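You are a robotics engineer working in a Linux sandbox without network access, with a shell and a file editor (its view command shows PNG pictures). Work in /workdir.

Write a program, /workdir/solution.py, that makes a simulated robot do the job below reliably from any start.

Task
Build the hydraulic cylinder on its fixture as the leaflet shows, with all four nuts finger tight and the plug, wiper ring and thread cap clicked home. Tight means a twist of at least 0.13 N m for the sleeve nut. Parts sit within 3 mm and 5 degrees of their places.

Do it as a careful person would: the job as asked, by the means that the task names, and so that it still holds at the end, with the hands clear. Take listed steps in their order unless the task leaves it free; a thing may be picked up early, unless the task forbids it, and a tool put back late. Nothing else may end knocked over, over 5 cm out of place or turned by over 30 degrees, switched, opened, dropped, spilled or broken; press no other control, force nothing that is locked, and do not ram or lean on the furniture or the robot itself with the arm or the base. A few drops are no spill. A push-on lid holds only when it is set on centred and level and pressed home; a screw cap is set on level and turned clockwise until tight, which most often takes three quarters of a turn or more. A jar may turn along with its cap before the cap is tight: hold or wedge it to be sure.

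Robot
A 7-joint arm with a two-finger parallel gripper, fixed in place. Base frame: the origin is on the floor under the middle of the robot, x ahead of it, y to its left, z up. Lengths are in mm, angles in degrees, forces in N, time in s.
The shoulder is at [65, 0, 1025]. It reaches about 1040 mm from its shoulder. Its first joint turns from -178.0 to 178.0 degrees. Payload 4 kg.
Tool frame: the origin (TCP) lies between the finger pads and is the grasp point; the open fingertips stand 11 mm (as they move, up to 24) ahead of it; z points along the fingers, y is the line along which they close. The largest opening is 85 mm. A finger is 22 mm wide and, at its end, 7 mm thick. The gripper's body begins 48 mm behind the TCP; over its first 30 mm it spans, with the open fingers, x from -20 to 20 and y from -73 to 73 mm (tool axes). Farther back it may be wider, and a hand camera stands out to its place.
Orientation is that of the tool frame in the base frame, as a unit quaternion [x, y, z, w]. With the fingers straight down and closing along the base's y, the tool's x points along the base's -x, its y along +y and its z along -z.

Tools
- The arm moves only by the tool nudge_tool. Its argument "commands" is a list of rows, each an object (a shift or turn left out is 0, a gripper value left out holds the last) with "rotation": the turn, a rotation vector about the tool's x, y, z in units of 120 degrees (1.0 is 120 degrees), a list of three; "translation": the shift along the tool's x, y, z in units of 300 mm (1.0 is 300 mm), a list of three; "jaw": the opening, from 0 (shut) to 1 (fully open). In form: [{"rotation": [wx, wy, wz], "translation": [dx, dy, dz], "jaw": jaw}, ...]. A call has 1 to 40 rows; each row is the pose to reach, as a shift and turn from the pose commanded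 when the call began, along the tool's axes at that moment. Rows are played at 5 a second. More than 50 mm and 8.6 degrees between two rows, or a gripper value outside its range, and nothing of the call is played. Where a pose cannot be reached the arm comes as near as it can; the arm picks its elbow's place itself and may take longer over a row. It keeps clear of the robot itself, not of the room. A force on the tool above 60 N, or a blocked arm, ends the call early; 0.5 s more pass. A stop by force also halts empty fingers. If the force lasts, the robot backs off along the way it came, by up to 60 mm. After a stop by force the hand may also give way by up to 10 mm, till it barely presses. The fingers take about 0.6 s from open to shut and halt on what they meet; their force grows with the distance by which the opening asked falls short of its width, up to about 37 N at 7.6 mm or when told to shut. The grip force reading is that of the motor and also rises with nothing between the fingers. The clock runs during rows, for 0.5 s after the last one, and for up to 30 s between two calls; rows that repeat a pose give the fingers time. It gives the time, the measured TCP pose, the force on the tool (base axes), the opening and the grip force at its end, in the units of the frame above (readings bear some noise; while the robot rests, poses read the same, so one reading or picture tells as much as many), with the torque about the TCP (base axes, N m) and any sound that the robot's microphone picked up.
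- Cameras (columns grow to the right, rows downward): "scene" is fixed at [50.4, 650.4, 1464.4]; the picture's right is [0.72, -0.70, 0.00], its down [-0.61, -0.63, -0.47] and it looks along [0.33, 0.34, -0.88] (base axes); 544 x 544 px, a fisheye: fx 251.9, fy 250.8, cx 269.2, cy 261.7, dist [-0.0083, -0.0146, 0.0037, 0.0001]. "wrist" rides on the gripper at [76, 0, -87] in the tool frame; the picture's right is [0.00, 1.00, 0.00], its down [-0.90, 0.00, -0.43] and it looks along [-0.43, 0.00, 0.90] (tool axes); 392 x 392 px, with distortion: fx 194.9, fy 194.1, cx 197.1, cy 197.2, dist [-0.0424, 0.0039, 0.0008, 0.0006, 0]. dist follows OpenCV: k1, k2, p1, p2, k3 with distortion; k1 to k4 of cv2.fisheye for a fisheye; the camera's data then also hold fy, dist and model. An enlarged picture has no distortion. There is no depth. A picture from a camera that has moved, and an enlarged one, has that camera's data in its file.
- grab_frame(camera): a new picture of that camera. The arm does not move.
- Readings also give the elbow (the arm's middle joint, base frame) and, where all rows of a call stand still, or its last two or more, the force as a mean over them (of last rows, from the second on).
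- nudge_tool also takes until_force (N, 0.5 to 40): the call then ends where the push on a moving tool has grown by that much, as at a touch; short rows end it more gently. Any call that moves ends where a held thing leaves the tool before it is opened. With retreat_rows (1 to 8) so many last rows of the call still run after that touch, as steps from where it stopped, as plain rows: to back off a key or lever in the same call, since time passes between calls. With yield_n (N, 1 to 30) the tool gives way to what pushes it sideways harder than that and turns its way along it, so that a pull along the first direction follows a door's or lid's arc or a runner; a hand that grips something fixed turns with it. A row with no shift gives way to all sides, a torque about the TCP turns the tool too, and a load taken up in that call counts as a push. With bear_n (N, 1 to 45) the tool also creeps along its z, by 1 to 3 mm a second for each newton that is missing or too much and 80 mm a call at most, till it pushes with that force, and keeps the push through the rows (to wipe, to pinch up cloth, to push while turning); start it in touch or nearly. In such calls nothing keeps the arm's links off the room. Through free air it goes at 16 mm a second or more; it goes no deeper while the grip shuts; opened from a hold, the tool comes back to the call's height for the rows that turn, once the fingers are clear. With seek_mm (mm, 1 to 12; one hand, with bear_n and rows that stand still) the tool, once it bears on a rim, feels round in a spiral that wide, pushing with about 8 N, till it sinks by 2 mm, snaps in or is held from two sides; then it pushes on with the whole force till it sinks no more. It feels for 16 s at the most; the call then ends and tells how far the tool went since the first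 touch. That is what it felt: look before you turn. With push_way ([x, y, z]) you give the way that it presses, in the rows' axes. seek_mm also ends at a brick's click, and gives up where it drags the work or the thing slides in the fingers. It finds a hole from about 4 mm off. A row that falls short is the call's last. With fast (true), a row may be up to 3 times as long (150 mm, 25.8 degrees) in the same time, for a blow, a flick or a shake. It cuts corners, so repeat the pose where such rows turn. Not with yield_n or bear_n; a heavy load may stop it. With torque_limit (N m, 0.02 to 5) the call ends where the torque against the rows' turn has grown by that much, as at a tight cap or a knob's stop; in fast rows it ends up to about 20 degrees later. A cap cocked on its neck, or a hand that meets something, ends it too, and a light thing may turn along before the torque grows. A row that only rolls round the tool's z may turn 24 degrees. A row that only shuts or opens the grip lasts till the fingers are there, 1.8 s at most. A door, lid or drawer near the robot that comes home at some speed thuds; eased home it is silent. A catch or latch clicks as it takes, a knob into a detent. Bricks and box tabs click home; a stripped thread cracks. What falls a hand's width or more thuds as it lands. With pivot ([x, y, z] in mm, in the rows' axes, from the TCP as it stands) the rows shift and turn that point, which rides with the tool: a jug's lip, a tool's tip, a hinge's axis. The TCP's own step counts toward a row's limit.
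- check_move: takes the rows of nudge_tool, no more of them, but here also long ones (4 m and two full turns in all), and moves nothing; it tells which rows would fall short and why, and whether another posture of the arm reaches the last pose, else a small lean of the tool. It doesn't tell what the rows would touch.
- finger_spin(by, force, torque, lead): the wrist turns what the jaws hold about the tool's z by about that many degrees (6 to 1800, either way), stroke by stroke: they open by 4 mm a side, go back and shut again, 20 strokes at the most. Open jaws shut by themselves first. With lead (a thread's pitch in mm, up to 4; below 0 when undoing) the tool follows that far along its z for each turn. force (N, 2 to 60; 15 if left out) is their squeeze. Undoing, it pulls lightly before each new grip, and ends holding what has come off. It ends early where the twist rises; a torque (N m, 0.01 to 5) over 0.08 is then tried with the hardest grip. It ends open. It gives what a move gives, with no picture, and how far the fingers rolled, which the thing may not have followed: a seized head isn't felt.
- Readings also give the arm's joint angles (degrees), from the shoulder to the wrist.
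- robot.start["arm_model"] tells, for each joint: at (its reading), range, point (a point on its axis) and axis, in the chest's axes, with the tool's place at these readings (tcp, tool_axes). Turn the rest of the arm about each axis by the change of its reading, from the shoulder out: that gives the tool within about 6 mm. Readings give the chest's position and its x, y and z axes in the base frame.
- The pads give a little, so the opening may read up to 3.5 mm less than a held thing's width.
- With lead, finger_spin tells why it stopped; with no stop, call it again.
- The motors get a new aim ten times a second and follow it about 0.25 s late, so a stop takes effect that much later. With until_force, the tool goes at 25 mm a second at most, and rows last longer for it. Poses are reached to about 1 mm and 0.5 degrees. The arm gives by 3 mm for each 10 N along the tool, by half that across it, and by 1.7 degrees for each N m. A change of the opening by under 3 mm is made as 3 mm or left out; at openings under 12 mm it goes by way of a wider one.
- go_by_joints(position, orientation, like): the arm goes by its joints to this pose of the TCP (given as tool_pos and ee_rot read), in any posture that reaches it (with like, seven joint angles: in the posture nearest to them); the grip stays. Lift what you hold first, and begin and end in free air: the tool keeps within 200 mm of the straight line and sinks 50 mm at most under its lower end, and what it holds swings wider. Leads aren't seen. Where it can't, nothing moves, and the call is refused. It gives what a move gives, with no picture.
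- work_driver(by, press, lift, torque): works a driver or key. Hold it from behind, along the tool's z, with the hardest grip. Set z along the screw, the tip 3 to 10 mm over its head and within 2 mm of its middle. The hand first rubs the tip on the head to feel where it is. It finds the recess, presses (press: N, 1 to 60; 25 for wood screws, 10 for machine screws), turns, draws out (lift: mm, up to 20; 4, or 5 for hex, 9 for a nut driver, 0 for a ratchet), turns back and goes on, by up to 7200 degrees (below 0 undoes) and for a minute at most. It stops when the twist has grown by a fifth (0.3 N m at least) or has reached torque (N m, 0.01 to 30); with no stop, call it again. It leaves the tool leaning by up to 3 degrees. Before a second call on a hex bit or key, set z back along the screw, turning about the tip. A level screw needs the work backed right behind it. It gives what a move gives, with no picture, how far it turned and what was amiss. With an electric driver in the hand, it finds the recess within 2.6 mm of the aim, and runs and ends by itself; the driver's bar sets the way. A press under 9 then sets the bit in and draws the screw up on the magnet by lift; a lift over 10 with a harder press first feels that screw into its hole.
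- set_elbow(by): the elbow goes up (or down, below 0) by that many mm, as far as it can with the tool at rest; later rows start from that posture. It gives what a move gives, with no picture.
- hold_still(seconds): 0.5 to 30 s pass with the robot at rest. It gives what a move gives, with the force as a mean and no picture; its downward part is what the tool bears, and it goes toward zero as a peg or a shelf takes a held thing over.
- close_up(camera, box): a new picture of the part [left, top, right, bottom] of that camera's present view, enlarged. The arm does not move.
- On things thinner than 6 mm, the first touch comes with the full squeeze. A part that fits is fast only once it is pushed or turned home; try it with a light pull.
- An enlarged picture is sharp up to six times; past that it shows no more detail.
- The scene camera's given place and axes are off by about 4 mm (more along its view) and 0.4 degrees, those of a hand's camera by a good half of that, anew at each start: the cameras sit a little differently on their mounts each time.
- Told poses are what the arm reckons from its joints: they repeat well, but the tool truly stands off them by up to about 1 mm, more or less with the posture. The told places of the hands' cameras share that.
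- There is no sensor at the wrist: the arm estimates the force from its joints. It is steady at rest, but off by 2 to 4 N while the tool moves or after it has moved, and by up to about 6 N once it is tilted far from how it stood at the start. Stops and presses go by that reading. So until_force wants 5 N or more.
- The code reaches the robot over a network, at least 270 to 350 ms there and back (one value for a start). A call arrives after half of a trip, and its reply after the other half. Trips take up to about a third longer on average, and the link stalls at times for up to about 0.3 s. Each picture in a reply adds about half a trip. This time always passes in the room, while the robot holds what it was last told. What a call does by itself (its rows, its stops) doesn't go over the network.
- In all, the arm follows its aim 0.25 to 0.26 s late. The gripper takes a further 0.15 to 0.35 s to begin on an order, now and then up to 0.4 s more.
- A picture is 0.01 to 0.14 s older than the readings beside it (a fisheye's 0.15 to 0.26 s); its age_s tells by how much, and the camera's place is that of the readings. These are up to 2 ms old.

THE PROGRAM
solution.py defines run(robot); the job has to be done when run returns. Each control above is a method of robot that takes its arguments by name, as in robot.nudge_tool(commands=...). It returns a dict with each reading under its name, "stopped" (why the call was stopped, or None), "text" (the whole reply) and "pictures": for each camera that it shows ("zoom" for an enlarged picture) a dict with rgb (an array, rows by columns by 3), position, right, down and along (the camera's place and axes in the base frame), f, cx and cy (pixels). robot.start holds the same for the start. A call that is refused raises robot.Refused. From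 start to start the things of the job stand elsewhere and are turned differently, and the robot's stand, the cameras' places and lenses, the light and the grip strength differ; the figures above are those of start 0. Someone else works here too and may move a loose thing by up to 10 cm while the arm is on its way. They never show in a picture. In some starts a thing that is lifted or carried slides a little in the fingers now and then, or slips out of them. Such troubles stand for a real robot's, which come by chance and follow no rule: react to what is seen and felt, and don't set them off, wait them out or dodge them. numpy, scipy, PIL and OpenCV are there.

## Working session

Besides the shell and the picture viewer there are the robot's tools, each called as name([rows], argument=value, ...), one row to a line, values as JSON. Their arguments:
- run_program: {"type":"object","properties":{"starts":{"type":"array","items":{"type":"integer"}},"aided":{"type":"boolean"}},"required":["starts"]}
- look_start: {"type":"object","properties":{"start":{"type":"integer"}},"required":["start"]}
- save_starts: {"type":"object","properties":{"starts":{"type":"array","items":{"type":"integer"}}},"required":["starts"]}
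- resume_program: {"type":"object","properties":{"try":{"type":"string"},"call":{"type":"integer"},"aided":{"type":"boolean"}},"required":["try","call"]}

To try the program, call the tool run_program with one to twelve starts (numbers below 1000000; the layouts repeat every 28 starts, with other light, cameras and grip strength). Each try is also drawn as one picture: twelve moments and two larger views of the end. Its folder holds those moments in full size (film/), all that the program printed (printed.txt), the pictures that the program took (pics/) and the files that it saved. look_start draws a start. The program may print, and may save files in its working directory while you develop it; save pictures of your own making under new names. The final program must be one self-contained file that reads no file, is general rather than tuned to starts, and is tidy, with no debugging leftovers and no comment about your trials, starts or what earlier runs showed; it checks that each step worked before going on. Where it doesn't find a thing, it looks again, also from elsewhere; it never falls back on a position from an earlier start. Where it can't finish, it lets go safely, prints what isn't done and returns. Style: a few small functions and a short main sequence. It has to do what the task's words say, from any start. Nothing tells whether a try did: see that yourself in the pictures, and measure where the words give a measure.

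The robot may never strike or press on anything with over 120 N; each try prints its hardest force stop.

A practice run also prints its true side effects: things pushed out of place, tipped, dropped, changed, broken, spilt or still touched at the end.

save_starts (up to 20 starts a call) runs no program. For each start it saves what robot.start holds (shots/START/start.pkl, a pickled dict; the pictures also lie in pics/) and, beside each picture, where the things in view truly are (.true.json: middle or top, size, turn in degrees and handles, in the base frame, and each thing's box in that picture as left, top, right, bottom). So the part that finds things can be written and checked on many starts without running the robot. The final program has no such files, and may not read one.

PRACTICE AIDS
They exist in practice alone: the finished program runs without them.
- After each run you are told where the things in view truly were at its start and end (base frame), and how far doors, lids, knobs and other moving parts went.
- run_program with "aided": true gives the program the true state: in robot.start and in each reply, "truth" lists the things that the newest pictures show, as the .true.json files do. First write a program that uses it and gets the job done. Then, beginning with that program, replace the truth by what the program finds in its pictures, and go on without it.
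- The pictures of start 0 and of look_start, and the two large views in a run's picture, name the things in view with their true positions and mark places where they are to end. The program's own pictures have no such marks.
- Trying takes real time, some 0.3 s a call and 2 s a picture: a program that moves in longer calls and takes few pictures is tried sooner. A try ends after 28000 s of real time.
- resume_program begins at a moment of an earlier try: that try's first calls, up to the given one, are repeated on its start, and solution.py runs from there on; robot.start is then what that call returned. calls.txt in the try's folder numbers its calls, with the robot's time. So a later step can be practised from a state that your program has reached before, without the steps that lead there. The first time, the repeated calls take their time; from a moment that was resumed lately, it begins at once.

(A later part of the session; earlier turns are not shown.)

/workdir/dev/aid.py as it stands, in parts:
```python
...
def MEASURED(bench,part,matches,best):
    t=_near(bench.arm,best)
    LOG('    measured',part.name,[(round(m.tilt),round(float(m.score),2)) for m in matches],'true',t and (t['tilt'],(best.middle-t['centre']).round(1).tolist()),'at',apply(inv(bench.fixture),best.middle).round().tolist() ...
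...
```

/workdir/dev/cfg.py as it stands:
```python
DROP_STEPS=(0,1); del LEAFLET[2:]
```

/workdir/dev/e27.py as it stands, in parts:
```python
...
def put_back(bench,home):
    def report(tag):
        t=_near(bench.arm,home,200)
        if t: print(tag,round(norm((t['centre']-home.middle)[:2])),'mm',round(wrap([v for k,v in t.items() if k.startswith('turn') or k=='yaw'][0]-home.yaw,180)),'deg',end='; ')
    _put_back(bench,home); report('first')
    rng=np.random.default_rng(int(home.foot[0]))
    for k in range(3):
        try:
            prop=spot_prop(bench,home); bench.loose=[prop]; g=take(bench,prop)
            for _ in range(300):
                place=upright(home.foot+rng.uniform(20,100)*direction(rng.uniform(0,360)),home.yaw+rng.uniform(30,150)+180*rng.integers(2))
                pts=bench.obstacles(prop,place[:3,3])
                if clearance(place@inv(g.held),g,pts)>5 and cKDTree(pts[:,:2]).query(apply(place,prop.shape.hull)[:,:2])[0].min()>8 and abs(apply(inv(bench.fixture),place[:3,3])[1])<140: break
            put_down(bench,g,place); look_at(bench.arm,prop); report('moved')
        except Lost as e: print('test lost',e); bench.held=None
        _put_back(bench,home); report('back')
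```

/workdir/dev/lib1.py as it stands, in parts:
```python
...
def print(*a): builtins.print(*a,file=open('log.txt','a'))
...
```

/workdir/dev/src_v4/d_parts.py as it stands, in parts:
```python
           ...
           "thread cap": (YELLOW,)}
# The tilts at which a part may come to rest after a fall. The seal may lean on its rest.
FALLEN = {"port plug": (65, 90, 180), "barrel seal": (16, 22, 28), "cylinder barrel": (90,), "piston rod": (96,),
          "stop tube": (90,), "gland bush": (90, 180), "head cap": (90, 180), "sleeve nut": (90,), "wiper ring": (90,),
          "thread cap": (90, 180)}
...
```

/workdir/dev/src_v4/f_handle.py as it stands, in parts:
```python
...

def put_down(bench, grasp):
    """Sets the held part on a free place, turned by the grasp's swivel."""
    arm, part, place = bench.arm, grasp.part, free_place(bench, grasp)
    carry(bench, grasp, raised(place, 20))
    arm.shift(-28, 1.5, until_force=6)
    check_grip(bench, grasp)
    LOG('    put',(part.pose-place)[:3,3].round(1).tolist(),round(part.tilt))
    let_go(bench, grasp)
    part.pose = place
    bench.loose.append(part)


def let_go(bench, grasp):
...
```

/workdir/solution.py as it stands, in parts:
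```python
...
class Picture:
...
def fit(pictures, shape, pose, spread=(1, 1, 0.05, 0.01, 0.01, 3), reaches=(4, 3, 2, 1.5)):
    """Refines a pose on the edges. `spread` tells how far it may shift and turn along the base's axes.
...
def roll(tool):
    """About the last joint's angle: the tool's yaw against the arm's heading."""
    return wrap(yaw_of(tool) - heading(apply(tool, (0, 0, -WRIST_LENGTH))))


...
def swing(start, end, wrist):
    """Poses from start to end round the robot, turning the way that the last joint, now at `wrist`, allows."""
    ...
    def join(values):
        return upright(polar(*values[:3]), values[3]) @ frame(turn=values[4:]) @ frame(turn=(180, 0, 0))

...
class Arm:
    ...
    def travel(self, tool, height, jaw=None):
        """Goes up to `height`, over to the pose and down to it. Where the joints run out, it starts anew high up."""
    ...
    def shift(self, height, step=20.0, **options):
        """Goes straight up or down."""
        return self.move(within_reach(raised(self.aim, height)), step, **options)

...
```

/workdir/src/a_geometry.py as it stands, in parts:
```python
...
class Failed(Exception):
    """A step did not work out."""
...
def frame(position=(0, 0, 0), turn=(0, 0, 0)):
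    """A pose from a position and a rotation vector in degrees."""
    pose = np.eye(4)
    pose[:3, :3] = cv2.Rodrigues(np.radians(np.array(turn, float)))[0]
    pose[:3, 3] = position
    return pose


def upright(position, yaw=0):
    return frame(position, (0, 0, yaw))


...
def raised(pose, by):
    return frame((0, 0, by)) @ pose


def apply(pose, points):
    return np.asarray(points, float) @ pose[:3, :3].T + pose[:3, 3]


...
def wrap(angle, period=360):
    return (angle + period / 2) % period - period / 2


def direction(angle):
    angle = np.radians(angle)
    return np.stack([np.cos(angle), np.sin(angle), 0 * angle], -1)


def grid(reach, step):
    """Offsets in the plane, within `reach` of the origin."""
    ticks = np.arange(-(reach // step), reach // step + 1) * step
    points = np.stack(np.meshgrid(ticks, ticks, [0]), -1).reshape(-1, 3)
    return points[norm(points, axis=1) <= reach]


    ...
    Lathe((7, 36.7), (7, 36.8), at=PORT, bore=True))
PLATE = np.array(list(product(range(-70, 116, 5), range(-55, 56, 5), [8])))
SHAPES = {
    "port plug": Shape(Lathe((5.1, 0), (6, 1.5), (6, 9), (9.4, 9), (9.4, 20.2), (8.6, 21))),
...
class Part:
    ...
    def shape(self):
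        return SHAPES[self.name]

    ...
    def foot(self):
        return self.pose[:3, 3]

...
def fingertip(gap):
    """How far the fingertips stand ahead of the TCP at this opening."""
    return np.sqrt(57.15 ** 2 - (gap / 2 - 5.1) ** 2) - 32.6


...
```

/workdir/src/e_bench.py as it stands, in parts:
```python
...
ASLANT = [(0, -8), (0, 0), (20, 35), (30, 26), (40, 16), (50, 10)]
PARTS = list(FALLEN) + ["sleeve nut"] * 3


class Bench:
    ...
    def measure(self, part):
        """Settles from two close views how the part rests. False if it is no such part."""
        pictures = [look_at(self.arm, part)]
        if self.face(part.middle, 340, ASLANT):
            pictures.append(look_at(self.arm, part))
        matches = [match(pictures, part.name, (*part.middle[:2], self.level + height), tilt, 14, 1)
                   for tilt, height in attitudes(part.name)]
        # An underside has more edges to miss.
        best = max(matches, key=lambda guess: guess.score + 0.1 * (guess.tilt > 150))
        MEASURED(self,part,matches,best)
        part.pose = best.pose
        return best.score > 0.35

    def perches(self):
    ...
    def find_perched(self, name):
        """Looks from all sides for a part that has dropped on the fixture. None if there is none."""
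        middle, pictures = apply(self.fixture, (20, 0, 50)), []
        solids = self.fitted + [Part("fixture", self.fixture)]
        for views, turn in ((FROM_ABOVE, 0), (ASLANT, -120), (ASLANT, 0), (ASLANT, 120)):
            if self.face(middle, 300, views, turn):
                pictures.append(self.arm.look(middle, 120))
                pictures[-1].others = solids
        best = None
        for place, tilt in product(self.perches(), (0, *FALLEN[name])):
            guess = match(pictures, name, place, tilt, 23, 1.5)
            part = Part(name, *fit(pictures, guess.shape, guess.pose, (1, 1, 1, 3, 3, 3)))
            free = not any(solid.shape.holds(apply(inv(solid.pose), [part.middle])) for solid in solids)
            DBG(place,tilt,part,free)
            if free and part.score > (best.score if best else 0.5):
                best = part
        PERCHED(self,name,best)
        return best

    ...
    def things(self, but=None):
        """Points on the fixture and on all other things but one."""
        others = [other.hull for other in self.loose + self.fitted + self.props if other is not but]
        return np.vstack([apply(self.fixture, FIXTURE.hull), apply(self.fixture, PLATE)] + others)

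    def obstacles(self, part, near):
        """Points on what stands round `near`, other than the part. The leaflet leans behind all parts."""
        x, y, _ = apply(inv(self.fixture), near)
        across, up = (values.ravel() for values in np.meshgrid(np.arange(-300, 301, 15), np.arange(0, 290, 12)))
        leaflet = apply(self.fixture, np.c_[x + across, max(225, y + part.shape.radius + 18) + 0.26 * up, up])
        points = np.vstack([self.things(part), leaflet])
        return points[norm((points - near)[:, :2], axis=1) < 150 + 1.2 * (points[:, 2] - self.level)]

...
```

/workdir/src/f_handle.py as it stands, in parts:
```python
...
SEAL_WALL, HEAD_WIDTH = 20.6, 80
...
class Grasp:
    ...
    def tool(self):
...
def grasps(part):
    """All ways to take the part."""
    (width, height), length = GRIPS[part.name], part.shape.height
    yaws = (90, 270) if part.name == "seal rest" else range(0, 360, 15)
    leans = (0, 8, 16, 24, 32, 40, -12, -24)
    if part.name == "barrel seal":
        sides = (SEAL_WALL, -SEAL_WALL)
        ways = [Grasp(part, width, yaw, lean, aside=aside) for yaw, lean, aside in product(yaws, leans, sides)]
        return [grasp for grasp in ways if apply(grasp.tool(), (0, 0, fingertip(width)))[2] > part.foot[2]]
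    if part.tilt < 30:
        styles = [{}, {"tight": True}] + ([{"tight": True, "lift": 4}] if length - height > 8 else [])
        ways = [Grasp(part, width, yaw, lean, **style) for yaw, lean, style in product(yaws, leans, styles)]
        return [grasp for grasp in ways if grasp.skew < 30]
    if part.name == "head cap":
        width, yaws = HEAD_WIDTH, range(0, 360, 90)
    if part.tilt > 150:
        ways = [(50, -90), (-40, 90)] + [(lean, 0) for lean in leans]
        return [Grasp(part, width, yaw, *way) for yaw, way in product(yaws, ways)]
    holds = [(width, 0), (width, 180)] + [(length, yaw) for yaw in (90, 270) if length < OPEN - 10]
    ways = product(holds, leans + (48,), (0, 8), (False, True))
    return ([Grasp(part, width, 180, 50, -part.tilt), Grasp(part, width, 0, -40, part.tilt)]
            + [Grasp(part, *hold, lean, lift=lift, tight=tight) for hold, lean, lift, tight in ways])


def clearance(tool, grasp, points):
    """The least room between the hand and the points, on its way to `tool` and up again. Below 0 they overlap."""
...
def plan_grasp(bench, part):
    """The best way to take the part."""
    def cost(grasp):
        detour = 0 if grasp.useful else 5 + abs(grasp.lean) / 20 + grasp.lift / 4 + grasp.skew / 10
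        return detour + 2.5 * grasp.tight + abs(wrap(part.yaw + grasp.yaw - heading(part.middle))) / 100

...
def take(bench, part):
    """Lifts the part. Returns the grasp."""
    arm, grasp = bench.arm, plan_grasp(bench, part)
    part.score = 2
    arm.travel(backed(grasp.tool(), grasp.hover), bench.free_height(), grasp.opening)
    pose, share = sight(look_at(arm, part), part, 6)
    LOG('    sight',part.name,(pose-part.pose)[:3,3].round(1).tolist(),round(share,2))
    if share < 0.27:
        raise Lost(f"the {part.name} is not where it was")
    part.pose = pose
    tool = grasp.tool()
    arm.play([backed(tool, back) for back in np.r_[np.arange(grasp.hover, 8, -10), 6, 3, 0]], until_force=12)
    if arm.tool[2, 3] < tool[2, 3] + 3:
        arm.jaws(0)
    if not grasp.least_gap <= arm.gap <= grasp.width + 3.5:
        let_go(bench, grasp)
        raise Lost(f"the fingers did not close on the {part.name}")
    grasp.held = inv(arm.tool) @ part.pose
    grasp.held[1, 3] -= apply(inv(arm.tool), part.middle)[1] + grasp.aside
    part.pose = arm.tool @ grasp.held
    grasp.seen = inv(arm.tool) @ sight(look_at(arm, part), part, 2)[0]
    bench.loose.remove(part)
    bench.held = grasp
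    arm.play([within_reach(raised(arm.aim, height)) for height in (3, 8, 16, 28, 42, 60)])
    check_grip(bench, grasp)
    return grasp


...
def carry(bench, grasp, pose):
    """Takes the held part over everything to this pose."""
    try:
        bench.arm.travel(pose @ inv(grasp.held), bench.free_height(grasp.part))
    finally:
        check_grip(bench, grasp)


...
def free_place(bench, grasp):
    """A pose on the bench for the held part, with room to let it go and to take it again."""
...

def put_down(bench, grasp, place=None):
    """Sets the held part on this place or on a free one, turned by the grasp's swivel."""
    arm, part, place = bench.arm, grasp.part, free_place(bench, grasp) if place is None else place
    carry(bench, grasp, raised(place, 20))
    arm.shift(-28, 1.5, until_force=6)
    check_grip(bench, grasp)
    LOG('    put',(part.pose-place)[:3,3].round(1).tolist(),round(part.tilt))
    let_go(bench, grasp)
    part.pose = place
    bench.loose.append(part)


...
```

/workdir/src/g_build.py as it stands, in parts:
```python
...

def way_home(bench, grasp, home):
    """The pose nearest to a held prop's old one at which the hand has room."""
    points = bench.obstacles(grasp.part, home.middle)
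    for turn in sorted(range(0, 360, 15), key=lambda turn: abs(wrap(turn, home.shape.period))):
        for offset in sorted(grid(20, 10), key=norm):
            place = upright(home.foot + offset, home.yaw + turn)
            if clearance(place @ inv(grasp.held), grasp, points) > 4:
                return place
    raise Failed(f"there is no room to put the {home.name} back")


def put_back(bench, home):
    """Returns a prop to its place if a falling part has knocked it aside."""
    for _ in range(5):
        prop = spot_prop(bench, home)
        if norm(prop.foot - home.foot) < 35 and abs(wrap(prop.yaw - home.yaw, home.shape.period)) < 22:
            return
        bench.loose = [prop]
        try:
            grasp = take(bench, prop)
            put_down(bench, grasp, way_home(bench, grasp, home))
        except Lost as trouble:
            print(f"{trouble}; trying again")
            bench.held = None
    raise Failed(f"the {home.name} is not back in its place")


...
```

View /workdir/dev/m53.png

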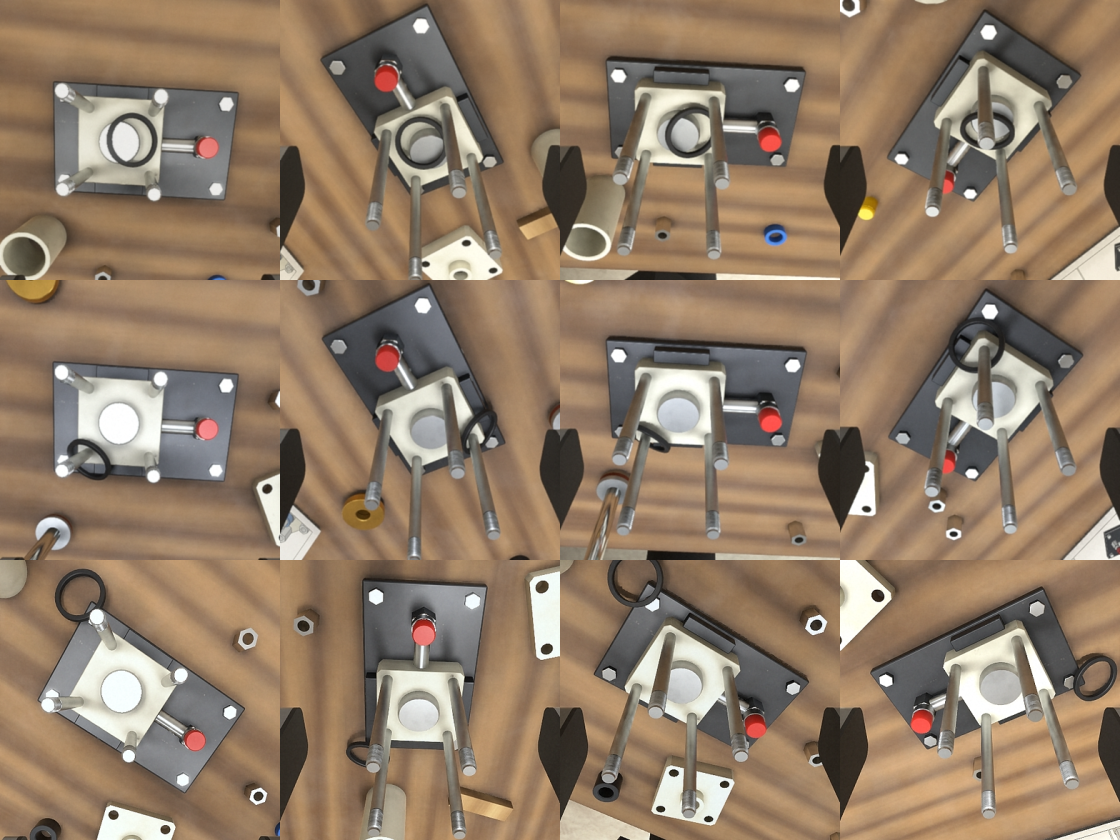

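```bash
cd /workdir && python3 - <<'EOF'
def sub(p,a,b):
    s=open(p).read(); assert s.count(a)==1,(p,a,s.count(a)); open(p,'w').write(s.replace(a,b))
sub('src/a_geometry.py','''PLATE = np.array(list(product(range(-70, 116, 5), range(-55, 56, 5), [8])))
''','''# Points on top of the fixture's plate, block, pipe, spigot and bolts.
TOPS = np.vstack([*product(range(-70, 116, 5), range(-55, 56, 5), [8]), *product(*[range(-40, 41, 5)] * 2, [32]),
                  *product(range(40, 76, 5), (-5, 0, 5), [27]), grid(18, 4) + (0, 0, 44),
                  *(grid(7, 3.5) + bolt for bolt in product((-58, 103), (-43, 43), [13]))])
''')
sub('src/e_bench.py','apply(self.fixture, PLATE)','apply(self.fixture, TOPS)')
sub('src/d_parts.py','The seal may lean on its rest.','The seal may lean on something.')
sub('src/e_bench.py','''        MEASURED(self,part,matches,best)
        part.pose = best.pose
        return best.score > 0.35
''','''        if 5 < best.tilt < 60:
            best = Part(part.name, *fit(pictures, part.shape, best.pose, LEANING))
        MEASURED(self,part,matches,best)
        part.pose = best.pose
        return best.score > 0.35
''')
sub('src/e_bench.py','guess.pose, (1, 1, 1, 3, 3, 3)))','guess.pose, LEANING))')
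sub('src/e_bench.py','''PARTS = list(FALLEN) + ["sleeve nut"] * 3
''','''PARTS = list(FALLEN) + ["sleeve nut"] * 3
LEANING = (1, 1, 1, 3, 3, 3)    # how freely the pose of a part that may lean on something is refined
''')
sub('src/f_handle.py','''        sides = (SEAL_WALL, -SEAL_WALL)
        ways = [Grasp(part, width, yaw, lean, aside=aside) for yaw, lean, aside in product(yaws, leans, sides)]
        return [grasp for grasp in ways if apply(grasp.tool(), (0, 0, fingertip(width)))[2] > part.foot[2]]
''','''        # A leaning seal is taken by its higher side, where the fingers can reach deeper.
        lift, higher = (-3, 0.5 * SEAL_WALL * np.sin(np.radians(part.tilt))) if part.tilt > 5 else (0, -np.inf)
        ways = product(yaws, leans, (SEAL_WALL, -SEAL_WALL))
        return [Grasp(part, width, yaw, lean, aside=aside, lift=lift) for yaw, lean, aside in ways
                if part.pose[2, :3] @ direction(yaw - 90) * aside > higher]
''')
sub('src/f_handle.py','''    if arm.tool[2, 3] < tool[2, 3] + 3:''','''    if arm.tool[2, 3] < tool[2, 3] + 3 - min(grasp.lift, 0):''')
sub('src/f_handle.py','''5 + abs(grasp.lean) / 20 + grasp.lift / 4''','''5 + abs(grasp.lean) / 20 + abs(grasp.lift) / 4''')
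sub('src/f_handle.py','''def put_down(bench, grasp, place=None):
    """Sets the held part on this place or on a free one, turned by the grasp's swivel."""
    arm, part, place = bench.arm, grasp.part, free_place(bench, grasp) if place is None else place
    carry(bench, grasp, raised(place, 20))
    arm.shift(-28, 1.5, until_force=6)
''','''def put_down(bench, grasp):
    """Takes the held part to a free place, turned by the grasp's swivel, and leaves it there."""
    place = free_place(bench, grasp)
    carry(bench, grasp, raised(place, 20))
    set_down(bench, grasp, place)


def set_down(bench, grasp, place):
    """Lowers the held part from just above this place till it bears, and lets go."""
    part = grasp.part
    bench.arm.shift(-28, 1.5, until_force=6)
''')
s=open('src/g_build.py').read()
a=s.index('def way_home'); b=s.index('def put_back')
s=s[:a]+'''def way_home(bench, prop, home):
    """The pose nearest to a prop's old one to which it can be taken low over the bench."""
    grasp, points = plan_grasp(bench, prop), bench.obstacles(prop, home.middle)
    for turn in sorted(range(0, 360, 15), key=lambda turn: abs(wrap(turn, home.shape.period))):
        for offset in sorted(grid(20, 20), key=norm):
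            place = upright(home.foot + offset, home.yaw + turn)
            way = swing(grasp.tool(), place @ inv(prop.pose) @ grasp.tool(), roll(grasp.tool()))
            if all(clearance(tool, grasp, points) > 4 for tool in way[::-1]):
                return place
    raise Failed(f"there is no room to put the {home.name} back")


'''+s[b:]
open('src/g_build.py','w').write(s)
sub('src/g_build.py','''        try:
            grasp = take(bench, prop)
            put_down(bench, grasp, way_home(bench, grasp, home))
''','''        place = way_home(bench, prop, home)
        try:
            grasp = take(bench, prop)
            bench.arm.travel(raised(place, 20) @ inv(grasp.held), 0)
            set_down(bench, grasp, place)
''')
sub('dev/e27.py','put_down(bench,g,place);','carry(bench,g,raised(place,20)); set_down(bench,g,place);')
EOF
cat > dev/t55.py <<'EOF'
import glob
exec(''.join(open(f).read() for f in sorted(glob.glob('/workdir/src/*.py'))))
p=Part('barrel seal',frame((500,300,760),(10,17,0)))
g=grasps(p); print(len(g),round(p.tilt),sorted({round(apply(x.tool(),(0,0,fingertip(7.6)))[2]-760,1) for x in g if x.lean==0}), TOPS.shape)
EOF
python3 dev/t55.py
echo "DROP_STEPS=(1,2,3,4,5); del LEAFLET[6:]" > dev/cfg.py
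sh dev/mk.sh dev/aid.py dev/e28.py dev/cfg.py dev/main.py && python3 -m py_compile solution.py && echo ok
```

```text
128 20 [np.float64(4.2), np.float64(5.5), np.float64(5.6), np.float64(6.7), np.float64(7.4), np.float64(7.6)] (1308, 3)
ok
```

run_program(starts=[6,17,24,27,1,16], aided=true)

```text
start 6: the program ran to its end; ended at 774 s after 320 calls; force stops 0; side effects: none; picture: runs/054_start6/film.png
truly, at the start (base frame, mm): barrel seal middle [214.0, 470.0, 754.0], turned -39.0 degrees; cylinder barrel middle [253.0, 386.0, 775.0], turned -65.0 degrees; piston rod middle [71.0, 594.0, 808.0], turned -39.0 degrees; stop tube middle [164.0, 397.0, 751.0], turned 47.0 degrees; gland bush middle [170.0, 629.0, 749.0], turned 9.0 degrees; head cap middle [291.0, 572.0, 754.0], turned -35.0 degrees; sleeve nut middle [272.0, 306.0, 750.0], turned -47.0 degrees; sleeve nut middle [537.0, 174.0, 750.0], turned 54.0 degrees; sleeve nut middle [459.0, 218.0, 750.0], turned -149.0 degrees; sleeve nut middle [650.0, 391.0, 750.0], turned 104.0 degrees; wiper ring middle [362.0, 206.0, 745.0], turned -86.0 degrees; port plug middle [513.0, 471.0, 750.0], turned -24.0 degrees; thread cap middle [492.0, 242.0, 749.0], turned -169.0 degrees
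truly, at the end (base frame, mm): barrel seal middle [389.0, 404.0, 775.0], turned 23.0 degrees; cylinder barrel middle [389.0, 404.0, 812.0], turned 78.0 degrees; piston rod middle [270.0, 522.0, 754.0], turned 75.0 degrees; stop tube middle [164.0, 397.0, 751.0], turned 47.0 degrees; head cap middle [307.0, 563.0, 754.0], turned -26.0 degrees; sleeve nut middle [272.0, 306.0, 750.0], turned -47.0 degrees; sleeve nut middle [537.0, 174.0, 750.0], turned 54.0 degrees; sleeve nut middle [459.0, 218.0, 750.0], turned -149.0 degrees; sleeve nut middle [650.0, 391.0, 750.0], turned 104.0 degrees; wiper ring middle [348.0, 152.0, 745.0], turned -87.0 degrees; thread cap middle [492.0, 242.0, 749.0], turned -169.0 degrees; seal rest middle [214.0, 470.0, 746.0], turned -39.0 degrees
D barrel seal ([-100, 28, 3], 0) x; trying again
D cylinder barrel ([96, -95, 25], 90) x; trying again
D piston rod ([-162, -10, 15], 96) x; trying again
the piston rod slipped out; trying again
the fingers did not close on the piston rod; trying again
the fingers did not close on the piston rod; trying again
the fingers did not close on the piston rod; trying again
the fingers did not close on the piston rod; trying again
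the fingers did not close on the piston rod; trying again
the fingers did not close on the piston rod; trying again
the fingers did not close on the piston rod; trying again
the fingers did not close on the piston rod; trying again
Stopped: the piston rod could not be fitted. Not done: piston rod, stop tube, gland bush, tidying up.

start 17: the program ran to its end; ended at 551 s after 184 calls; force stops 0; side effects: none; picture: runs/054_start17/film.png
truly, at the start (base frame, mm): barrel seal middle [159.0, 496.0, 754.0], turned -39.0 degrees; cylinder barrel middle [-3.0, 594.0, 775.0], turned 19.0 degrees; piston rod middle [350.0, 566.0, 808.0], turned 97.0 degrees; stop tube middle [53.0, 692.0, 751.0], turned -75.0 degrees; gland bush middle [222.0, 688.0, 749.0], turned 15.0 degrees; head cap middle [583.0, 386.0, 754.0], turned -59.0 degrees; sleeve nut middle [549.0, 202.0, 750.0], turned -86.0 degrees; sleeve nut middle [285.0, 266.0, 750.0], turned -172.0 degrees; sleeve nut middle [420.0, 207.0, 750.0], turned 136.0 degrees; sleeve nut middle [575.0, 151.0, 750.0], turned -15.0 degrees; wiper ring middle [681.0, 335.0, 745.0], turned 173.0 degrees; port plug middle [471.0, 241.0, 750.0], turned -93.0 degrees; thread cap middle [299.0, 324.0, 749.0], turned 62.0 degrees; seal rest middle [159.0, 496.0, 746.0], turned -39.0 degrees
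truly, at the end (base frame, mm): cylinder barrel middle [-3.0, 594.0, 775.0], turned 19.0 degrees; piston rod middle [350.0, 566.0, 808.0], turned 97.0 degrees; stop tube middle [53.0, 692.0, 751.0], turned -75.0 degrees; gland bush middle [222.0, 688.0, 749.0], turned 15.0 degrees; head cap middle [583.0, 386.0, 754.0], turned -59.0 degrees; sleeve nut middle [285.0, 266.0, 750.0], turned -172.0 degrees; wiper ring middle [681.0, 335.0, 745.0], turned 173.0 degrees; thread cap middle [299.0, 324.0, 749.0], turned 62.0 degrees; seal rest middle [159.0, 496.0, 746.0], turned -39.0 degrees
D barrel seal ([202, -424, -692], 0) x; trying again
Stopped: the barrel seal was not found. Not done: barrel seal, cylinder barrel, piston rod, stop tube, gland bush, tidying up.

start 24: the program ran to its end; ended at 1104 s after 429 calls; force stops 0; side effects: none; picture: runs/054_start24/film.png
truly, at the start (base frame, mm): barrel seal middle [427.0, 464.0, 754.0], turned -109.0 degrees; cylinder barrel middle [542.0, 467.0, 775.0], turned -132.0 degrees; piston rod middle [533.0, 576.0, 808.0], turned 146.0 degrees; stop tube middle [331.0, 301.0, 751.0], turned -2.0 degrees; gland bush middle [712.0, 423.0, 749.0], turned 108.0 degrees; head cap middle [373.0, 212.0, 754.0], turned -164.0 degrees; sleeve nut middle [713.0, 20.0, 750.0], turned 80.0 degrees; sleeve nut middle [400.0, 2.0, 750.0], turned -45.0 degrees; sleeve nut middle [498.0, 131.0, 750.0], turned 114.0 degrees; sleeve nut middle [615.0, 236.0, 750.0], turned -68.0 degrees; wiper ring middle [482.0, 68.0, 745.0], turned -31.0 degrees; port plug middle [544.0, -14.0, 750.0], turned -72.0 degrees; thread cap middle [456.0, -15.0, 749.0], turned -8.0 degrees
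truly, at the end (base frame, mm): barrel seal middle [510.0, 310.0, 774.0], turned 112.0 degrees; cylinder barrel middle [510.0, 310.0, 812.0], turned -83.0 degrees; piston rod middle [510.0, 310.0, 852.0], turned 168.0 degrees; gland bush middle [712.0, 419.0, 749.0], turned 107.0 degrees; head cap middle [373.0, 212.0, 754.0], turned -164.0 degrees; sleeve nut middle [754.0, 5.0, 750.0], turned 105.0 degrees; sleeve nut middle [400.0, 2.0, 750.0], turned -45.0 degrees; sleeve nut middle [498.0, 131.0, 750.0], turned 114.0 degrees; sleeve nut middle [615.0, 236.0, 750.0], turned -68.0 degrees; wiper ring middle [482.0, 68.0, 745.0], turned -31.0 degrees; port plug middle [510.0, 228.0, 779.0], turned -72.0 degrees; thread cap middle [456.0, -15.0, 749.0], turned -8.0 degrees; seal rest middle [427.0, 464.0, 746.0], turned -108.0 degrees
D barrel seal ([-116, -68, 9], 165) x; trying again
D cylinder barrel ([-175, 201, 24], 90) x; trying again
D piston rod ([-83, 66, 14], 96) x; trying again
D stop tube ([-7, -80, 15], 90) x; trying again
the stop tube slipped out; trying again
Stopped: there is no room to take the stop tube. Not done: stop tube, gland bush, tidying up.

start 27: the program ran to its end; ended at 613 s after 194 calls; force stops 0; side effects: none; picture: runs/054_start27/film.png
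truly, at the start (base frame, mm): barrel seal middle [588.0, 441.0, 754.0], turned -58.0 degrees; cylinder barrel middle [724.0, 367.0, 775.0], turned -126.0 degrees; piston rod middle [527.0, 547.0, 808.0], turned 73.0 degrees; stop tube middle [639.0, 371.0, 751.0], turned 120.0 degrees; gland bush middle [624.0, 530.0, 749.0], turned -174.0 degrees; head cap middle [644.0, -45.0, 754.0], turned -7.0 degrees; sleeve nut middle [498.0, 169.0, 750.0], turned 115.0 degrees; sleeve nut middle [727.0, -153.0, 750.0], turned -18.0 degrees; sleeve nut middle [585.0, 43.0, 750.0], turned 120.0 degrees; sleeve nut middle [718.0, 166.0, 750.0], turned 175.0 degrees; wiper ring middle [781.0, -101.0, 745.0], turned 20.0 degrees; port plug middle [561.0, 1.0, 750.0], turned 33.0 degrees; thread cap middle [494.0, 52.0, 749.0], turned 111.0 degrees
truly, at the end (base frame, mm): barrel seal middle [575.0, 662.0, 765.0], turned -103.0 degrees; cylinder barrel middle [724.0, 367.0, 775.0], turned -126.0 degrees; piston rod middle [527.0, 547.0, 808.0], turned 73.0 degrees; stop tube middle [639.0, 371.0, 751.0], turned 120.0 degrees; gland bush middle [624.0, 530.0, 749.0], turned -174.0 degrees; head cap middle [644.0, -45.0, 754.0], turned -7.0 degrees; sleeve nut middle [498.0, 169.0, 750.0], turned 115.0 degrees; sleeve nut middle [727.0, -153.0, 750.0], turned -18.0 degrees; sleeve nut middle [585.0, 43.0, 750.0], turned 120.0 degrees; sleeve nut middle [718.0, 166.0, 750.0], turned 175.0 degrees; wiper ring middle [781.0, -101.0, 745.0], turned 20.0 degrees; port plug middle [610.0, 128.0, 779.0], turned 22.0 degrees; thread cap middle [494.0, 52.0, 749.0], turned 111.0 degrees; cylinder leaflet middle [947.0, 141.0, 873.0], turned -88.0 degrees
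D barrel seal ([-452, -35, 26], 90) x; trying again
Stopped: the barrel seal was not found. Not done: barrel seal, cylinder barrel, piston rod, stop tube, gland bush, tidying up.

start 1: the program ran to its end; ended at 574 s after 186 calls; force stops 0; side effects: none; picture: runs/054_start1/film.png
truly, at the start (base frame, mm): barrel seal middle [302.0, 387.0, 754.0], turned -64.0 degrees; cylinder barrel middle [298.0, 620.0, 775.0], turned 49.0 degrees; piston rod middle [180.0, 656.0, 808.0], turned 162.0 degrees; stop tube middle [411.0, 261.0, 751.0], turned -26.0 degrees; gland bush middle [485.0, 592.0, 749.0], turned 24.0 degrees; head cap middle [617.0, 527.0, 754.0], turned 13.0 degrees; sleeve nut middle [700.0, 251.0, 750.0], turned -61.0 degrees; sleeve nut middle [807.0, 266.0, 750.0], turned -80.0 degrees; sleeve nut middle [582.0, 187.0, 750.0], turned -148.0 degrees; wiper ring middle [755.0, 376.0, 745.0], turned -150.0 degrees; port plug middle [608.0, 328.0, 750.0], turned -85.0 degrees; thread cap middle [609.0, 238.0, 749.0], turned 151.0 degrees
truly, at the end (base frame, mm): barrel seal middle [451.0, 444.0, 769.0], turned -140.0 degrees; cylinder barrel middle [298.0, 620.0, 775.0], turned 49.0 degrees; stop tube middle [411.0, 261.0, 751.0], turned -26.0 degrees; gland bush middle [485.0, 592.0, 749.0], turned 24.0 degrees; head cap middle [617.0, 527.0, 754.0], turned 13.0 degrees; sleeve nut middle [700.0, 251.0, 750.0], turned -61.0 degrees; sleeve nut middle [807.0, 266.0, 750.0], turned -80.0 degrees; sleeve nut middle [582.0, 187.0, 750.0], turned -148.0 degrees; wiper ring middle [755.0, 376.0, 745.0], turned -150.0 degrees; port plug middle [553.0, 381.0, 779.0], turned -70.0 degrees; thread cap middle [609.0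, 238.0, 749.0], turned 151.0 degrees; cylinder leaflet middle [775.0, 616.0, 873.0], turned -45.0 degrees
D barrel seal ([-35, -27, 29], 45) x; trying again
Stopped: the barrel seal was not found. Not done: barrel seal, cylinder barrel, piston rod, stop tube, gland bush, tidying up.

start 16: the program ran to its end; ended at 928 s after 343 calls; force stops 0; side effects: none; picture: runs/054_start16/film.png
truly, at the start (base frame, mm): barrel seal middle [234.0, 539.0, 754.0], turned -81.0 degrees; cylinder barrel middle [229.0, 722.0, 775.0], turned -10.0 degrees; piston rod middle [177.0, 617.0, 808.0], turned 124.0 degrees; stop tube middle [99.0, 568.0, 751.0], turned -168.0 degrees; gland bush middle [154.0, 441.0, 749.0], turned -25.0 degrees; head cap middle [443.0, 628.0, 754.0], turned 135.0 degrees; sleeve nut middle [559.0, 259.0, 750.0], turned 115.0 degrees; sleeve nut middle [422.0, 268.0, 750.0], turned -29.0 degrees; sleeve nut middle [240.0, 438.0, 750.0], turned -18.0 degrees; sleeve nut middle [640.0, 327.0, 750.0], turned -159.0 degrees; wiper ring middle [337.0, 320.0, 745.0], turned -136.0 degrees; port plug middle [559.0, 494.0, 750.0], turned -165.0 degrees; thread cap middle [528.0, 291.0, 749.0], turned 149.0 degrees; seal rest middle [234.0, 539.0, 746.0], turned -81.0 degrees
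truly, at the end (base frame, mm): barrel seal middle [389.0, 474.0, 775.0], turned -21.0 degrees; cylinder barrel middle [874.0, -100.0, 764.0], turned -69.0 degrees; piston rod middle [177.0, 617.0, 808.0], turned 124.0 degrees; stop tube middle [99.0, 568.0, 751.0], turned -168.0 degrees; gland bush middle [154.0, 441.0, 749.0], turned -25.0 degrees; head cap middle [442.0, 628.0, 754.0], turned 136.0 degrees; sleeve nut middle [422.0, 268.0, 750.0], turned -29.0 degrees; sleeve nut middle [240.0, 438.0, 750.0], turned -18.0 degrees; sleeve nut middle [640.0, 327.0, 750.0], turned -159.0 degrees; wiper ring middle [337.0, 320.0, 745.0], turned -136.0 degrees; port plug middle [447.0, 416.0, 779.0], turned 150.0 degrees; thread cap middle [528.0, 291.0, 749.0], turned 149.0 degrees; cylinder leaflet middle [578.0, 749.0, 873.0], turned -53.0 degrees
the fingers did not close on the port plug; trying again
D barrel seal ([-11, 191, 12], 160) x; trying again
D cylinder barrel ([749, -63, 25], 90) x; trying again
Stopped: the cylinder barrel was not found. Not done: cylinder barrel, piston rod, stop tube, gland bush, tidying up.
```

```bash
cd /workdir && ls && ls src dev && wc -l src/* && cat dev/mk.sh && cat dev/e27.py
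```

```text
__pycache__
dev
pics
runs
shots
solution.py
src
src_v1
src_v2
src_v3
start0
v
dev:
aid.py
anom.py
cfg.py
db.pk
db.py
ds.py
e1.py
e10.py
e11.py
e12.py
e13.py
e14.py
e15.py
e16.py
e17.py
e18.py
e19.py
e2.py
e20.py
e21.py
e22.py
e23.py
e24.py
e25.py
e26.py
e27.py
e28.py
e3.py
e4.py
e5.py
e6.py
e7.py
e8.py
e9.py
ef.py
fallen.pk
final.py
final_v1.py
final_v2.py
final_v3.py
final_v4.py
fing.py
fitfix.py
fitparts.py
held.py
lay.py
ld.py
lg.sh
lg2.sh
lib0.py
lib1.py
m142.png
m142b.png
m221.png
m233.png
m27.png
m44.png
m53.png
main.py
mk.sh
mont.py
oracle.py
pv.py
sheet0.py
slips.py
slips2.py
sm.py
src_v2
src_v3
src_v4
sub.py
t1.py
t10.py
t11.py
t12.py
t13.py
t14.py
t15.py
t16.py
t2.py
t3.py
t4.py
t40.py
t41.py
t42.py
t43.py
t44.py
t45.py
t46.py
t47.py
t48.py
t49.py
t5.py
t50.py
t51.py
t52.py
t53.py
t54.py
t55.py
t6.py
t7.py
t8.py
t9.py
tri.py
wrap.py
x0.py
zs.py

src:
a_geometry.py
b_vision.py
c_arm.py
d_find.py
d_parts.py
e_bench.py
f_handle.py
g_build.py
  251 src/a_geometry.py
  141 src/b_vision.py
  183 src/c_arm.py
   88 src/d_find.py
   88 src/d_parts.py
  166 src/e_bench.py
  278 src/f_handle.py
  314 src/g_build.py
 1509 total
cd /workdir; cat src/*.py dev/wrap.py "$@" > solution.py
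_put_back=put_back
def put_back(bench,home):
    def report(tag):
        t=_near(bench.arm,home,200)
        if t: print(tag,round(norm((t['centre']-home.middle)[:2])),'mm',round(wrap([v for k,v in t.items() if k.startswith('turn') or k=='yaw'][0]-home.yaw,180)),'deg',end='; ')
    _put_back(bench,home); report('first')
    rng=np.random.default_rng(int(home.foot[0]))
    for k in range(3):
        try:
            prop=spot_prop(bench,home); bench.loose=[prop]; g=take(bench,prop)
            for _ in range(300):
                place=upright(home.foot+rng.uniform(20,100)*direction(rng.uniform(0,360)),home.yaw+rng.uniform(30,150)+180*rng.integers(2))
                pts=bench.obstacles(prop,place[:3,3])
                if clearance(place@inv(g.held),g,pts)>5 and cKDTree(pts[:,:2]).query(apply(place,prop.shape.hull)[:,:2])[0].min()>8 and abs(apply(inv(bench.fixture),place[:3,3])[1])<140: break
            carry(bench,g,raised(place,20)); set_down(bench,g,place); look_at(bench.arm,prop); report('moved')
        except Lost as e: print('test lost',e); bench.held=None
        _put_back(bench,home); report('back')
```

```bash
cd /workdir && cp dev/final_v4.py solution.py && diff -r dev/src_v4 src
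```

```text
diff -r dev/src_v4/a_geometry.py src/a_geometry.py
175c175,178
< PLATE = np.array(list(product(range(-70, 116, 5), range(-55, 56, 5), [8])))
---
> # Points on top of the fixture's plate, block, pipe, spigot and bolts.
> TOPS = np.vstack([*product(range(-70, 116, 5), range(-55, 56, 5), [8]), *product(*[range(-40, 41, 5)] * 2, [32]),
>                   *product(range(40, 76, 5), (-5, 0, 5), [27]), grid(18, 4) + (0, 0, 44),
>                   *(grid(7, 3.5) + bolt for bolt in product((-58, 103), (-43, 43), [13]))])
191a195
>     "fixture": FIXTURE,
diff -r dev/src_v4/d_parts.py src/d_parts.py
8c8
< # The tilts at which a part may come to rest after a fall. The seal may lean on its rest.
---
> # The tilts at which a part may come to rest after a fall. The seal may lean on something.
diff -r dev/src_v4/e_bench.py src/e_bench.py
8c8,9
< PARTS = [name for name in SHAPES if name != "seal rest"] + ["sleeve nut"] * 3
---
> PARTS = list(FALLEN) + ["sleeve nut"] * 3
> LEANING = (1, 1, 1, 3, 3, 3)    # how freely the pose of a part that may lean on something is refined
79a81,82
>         if 5 < best.tilt < 60:
>             best = Part(part.name, *fit(pictures, part.shape, best.pose, LEANING))
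83a87,115
>     def perches(self):
>         """Places on the fixture and right beside it where a dropped part may come to rest."""
>         top = 132.5 if any(part.name == "head cap" for part in self.fitted) else 32
>         for x, y in product(range(-90, 121, 30), range(-60, 61, 30)):
>             if max(abs(x), abs(y)) < 40:
>                 heights = [top]
>             else:
>                 heights = [8] if abs(y) < 40 and -70 < x < 115 else [0, 8]
>             yield from apply(self.fixture, [(x, y, height) for height in heights])
> 
>     def find_perched(self, name):
>         """Looks from all sides for a part that has dropped on the fixture. None if there is none."""
>         middle, pictures = apply(self.fixture, (20, 0, 50)), []
>         solids = self.fitted + [Part("fixture", self.fixture)]
>         for views, turn in ((FROM_ABOVE, 0), (ASLANT, -120), (ASLANT, 0), (ASLANT, 120)):
>             if self.face(middle, 300, views, turn):
>                 pictures.append(self.arm.look(middle, 120))
>                 pictures[-1].others = solids
>         best = None
>         for place, tilt in product(self.perches(), (0, *FALLEN[name])):
>             guess = match(pictures, name, place, tilt, 23, 1.5)
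>             part = Part(name, *fit(pictures, guess.shape, guess.pose, LEANING))
>             free = not any(solid.shape.holds(apply(inv(solid.pose), [part.middle])) for solid in solids)
>             DBG(place,tilt,part,free)
>             if free and part.score > (best.score if best else 0.5):
>                 best = part
>         PERCHED(self,name,best)
>         return best
> 
91a124,126
>                 if self.surveys + 4 > surveys and (part := self.find_perched(name)):
>                     self.loose.append(part)
>                     return part
109c144
<         return np.vstack([apply(self.fixture, FIXTURE.hull), apply(self.fixture, PLATE)] + others)
---
>         return np.vstack([apply(self.fixture, FIXTURE.hull), apply(self.fixture, TOPS)] + others)
diff -r dev/src_v4/f_handle.py src/f_handle.py
8c8
<          "wiper ring": (25.7, 1.8), "thread cap": (18, 5)}
---
>          "wiper ring": (25.7, 1.8), "thread cap": (18, 5), "seal rest": (24, 2)}
80c80,81
<     yaws, leans = range(0, 360, 15), (0, 8, 16, 24, 32, 40, -12, -24)
---
>     yaws = (90, 270) if part.name == "seal rest" else range(0, 360, 15)
>     leans = (0, 8, 16, 24, 32, 40, -12, -24)
82,84c83,87
<         sides = (SEAL_WALL, -SEAL_WALL)
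<         ways = [Grasp(part, width, yaw, lean, aside=aside) for yaw, lean, aside in product(yaws, leans, sides)]
<         return [grasp for grasp in ways if apply(grasp.tool(), (0, 0, fingertip(width)))[2] > part.foot[2]]
---
>         # A leaning seal is taken by its higher side, where the fingers can reach deeper.
>         lift, higher = (-3, 0.5 * SEAL_WALL * np.sin(np.radians(part.tilt))) if part.tilt > 5 else (0, -np.inf)
>         ways = product(yaws, leans, (SEAL_WALL, -SEAL_WALL))
>         return [Grasp(part, width, yaw, lean, aside=aside, lift=lift) for yaw, lean, aside in ways
>                 if part.pose[2, :3] @ direction(yaw - 90) * aside > higher]
117c120
<         detour = 0 if grasp.useful else 5 + abs(grasp.lean) / 20 + grasp.lift / 4 + grasp.skew / 10
---
>         detour = 0 if grasp.useful else 5 + abs(grasp.lean) / 20 + abs(grasp.lift) / 4 + grasp.skew / 10
153c156
<     if arm.tool[2, 3] < tool[2, 3] + 3:
---
>     if arm.tool[2, 3] < tool[2, 3] + 3 - min(grasp.lift, 0):
234,235c237,238
<     """Sets the held part on a free place, turned by the grasp's swivel."""
<     arm, part, place = bench.arm, grasp.part, free_place(bench, grasp)
---
>     """Takes the held part to a free place, turned by the grasp's swivel, and leaves it there."""
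>     place = free_place(bench, grasp)
237c240,246
<     arm.shift(-28, 1.5, until_force=6)
---
>     set_down(bench, grasp, place)
> 
> 
> def set_down(bench, grasp, place):
>     """Lowers the held part from just above this place till it bears, and lets go."""
>     part = grasp.part
>     bench.arm.shift(-28, 1.5, until_force=6)
diff -r dev/src_v4/g_build.py src/g_build.py
175c175,177
<         there = locate(bench, part, 0.5 if slipped else 0.35) if step.press_gap is None else press(bench, part, step)
---
>         there = step.press_gap is None or press(bench, part, step)
>         if there and (step.press_gap is None or slipped and not bench.arm.clicked):
>             there = locate(bench, part, 0.5 if slipped else 0.35)
236c238,282
< # ---------------------------------------------------------------- the job
---
> # ---------------------------------------------------------------- tidying up
> 
> def spot_prop(bench, home):
>     """Where a prop is now: at its own place or, by further views, round about."""
>     pictures = []
>     for reach, views, turn in ((20, FROM_ABOVE, 0), (120, ASLANT, 0), (120, ASLANT, 50), (120, ASLANT, -50)):
>         bench.face(home.middle, 330, views, turn)
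>         pictures.append(bench.arm.look(home.middle, 150))
>         pictures[-1].others = bench.fitted
>         prop = match(pictures, home.name, home.foot, 0, reach, 1.5)
>         LOG('    prop',(prop.foot-home.foot).round(1).tolist(),round(wrap(prop.yaw-home.yaw,180)),round(prop.score,2))
>         if prop.score > 0.65:
>             return prop
>     raise Failed(f"the {home.name} was not found")
> 
> 
> def way_home(bench, prop, home):
>     """The pose nearest to a prop's old one to which it can be taken low over the bench."""
>     grasp, points = plan_grasp(bench, prop), bench.obstacles(prop, home.middle)
>     for turn in sorted(range(0, 360, 15), key=lambda turn: abs(wrap(turn, home.shape.period))):
>         for offset in sorted(grid(20, 20), key=norm):
>             place = upright(home.foot + offset, home.yaw + turn)
>             way = swing(grasp.tool(), place @ inv(prop.pose) @ grasp.tool(), roll(grasp.tool()))
>             if all(clearance(tool, grasp, points) > 4 for tool in way[::-1]):
>                 return place
>     raise Failed(f"there is no room to put the {home.name} back")
> 
> 
> def put_back(bench, home):
>     """Returns a prop to its place if a falling part has knocked it aside."""
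>     for _ in range(5):
>         prop = spot_prop(bench, home)
>         if norm(prop.foot - home.foot) < 35 and abs(wrap(prop.yaw - home.yaw, home.shape.period)) < 22:
>             return
>         bench.loose = [prop]
>         place = way_home(bench, prop, home)
>         try:
>             grasp = take(bench, prop)
>             bench.arm.travel(raised(place, 20) @ inv(grasp.held), 0)
>             set_down(bench, grasp, place)
>         except Lost as trouble:
>             print(f"{trouble}; trying again")
>             bench.held = None
>     raise Failed(f"the {home.name} is not back in its place")
> 
249a296,297
> # ---------------------------------------------------------------- the job
> 
251c299
<     arm, bench, to_do = Arm(robot), None, list(LEAFLET)
---
>     arm, bench, to_do = Arm(robot), None, [step.name for step in LEAFLET] + ["tidying up"]
258c306,308
<             to_do.remove(step)
---
>             to_do.remove(step.name)
>         while bench.props:
>             put_back(bench, bench.props.pop())
262c312
<         print(f"Stopped: {trouble}. Not done: {', '.join(step.name for step in to_do)}.")
---
>         print(f"Stopped: {trouble}. Not done: {', '.join(to_do)}.")
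```

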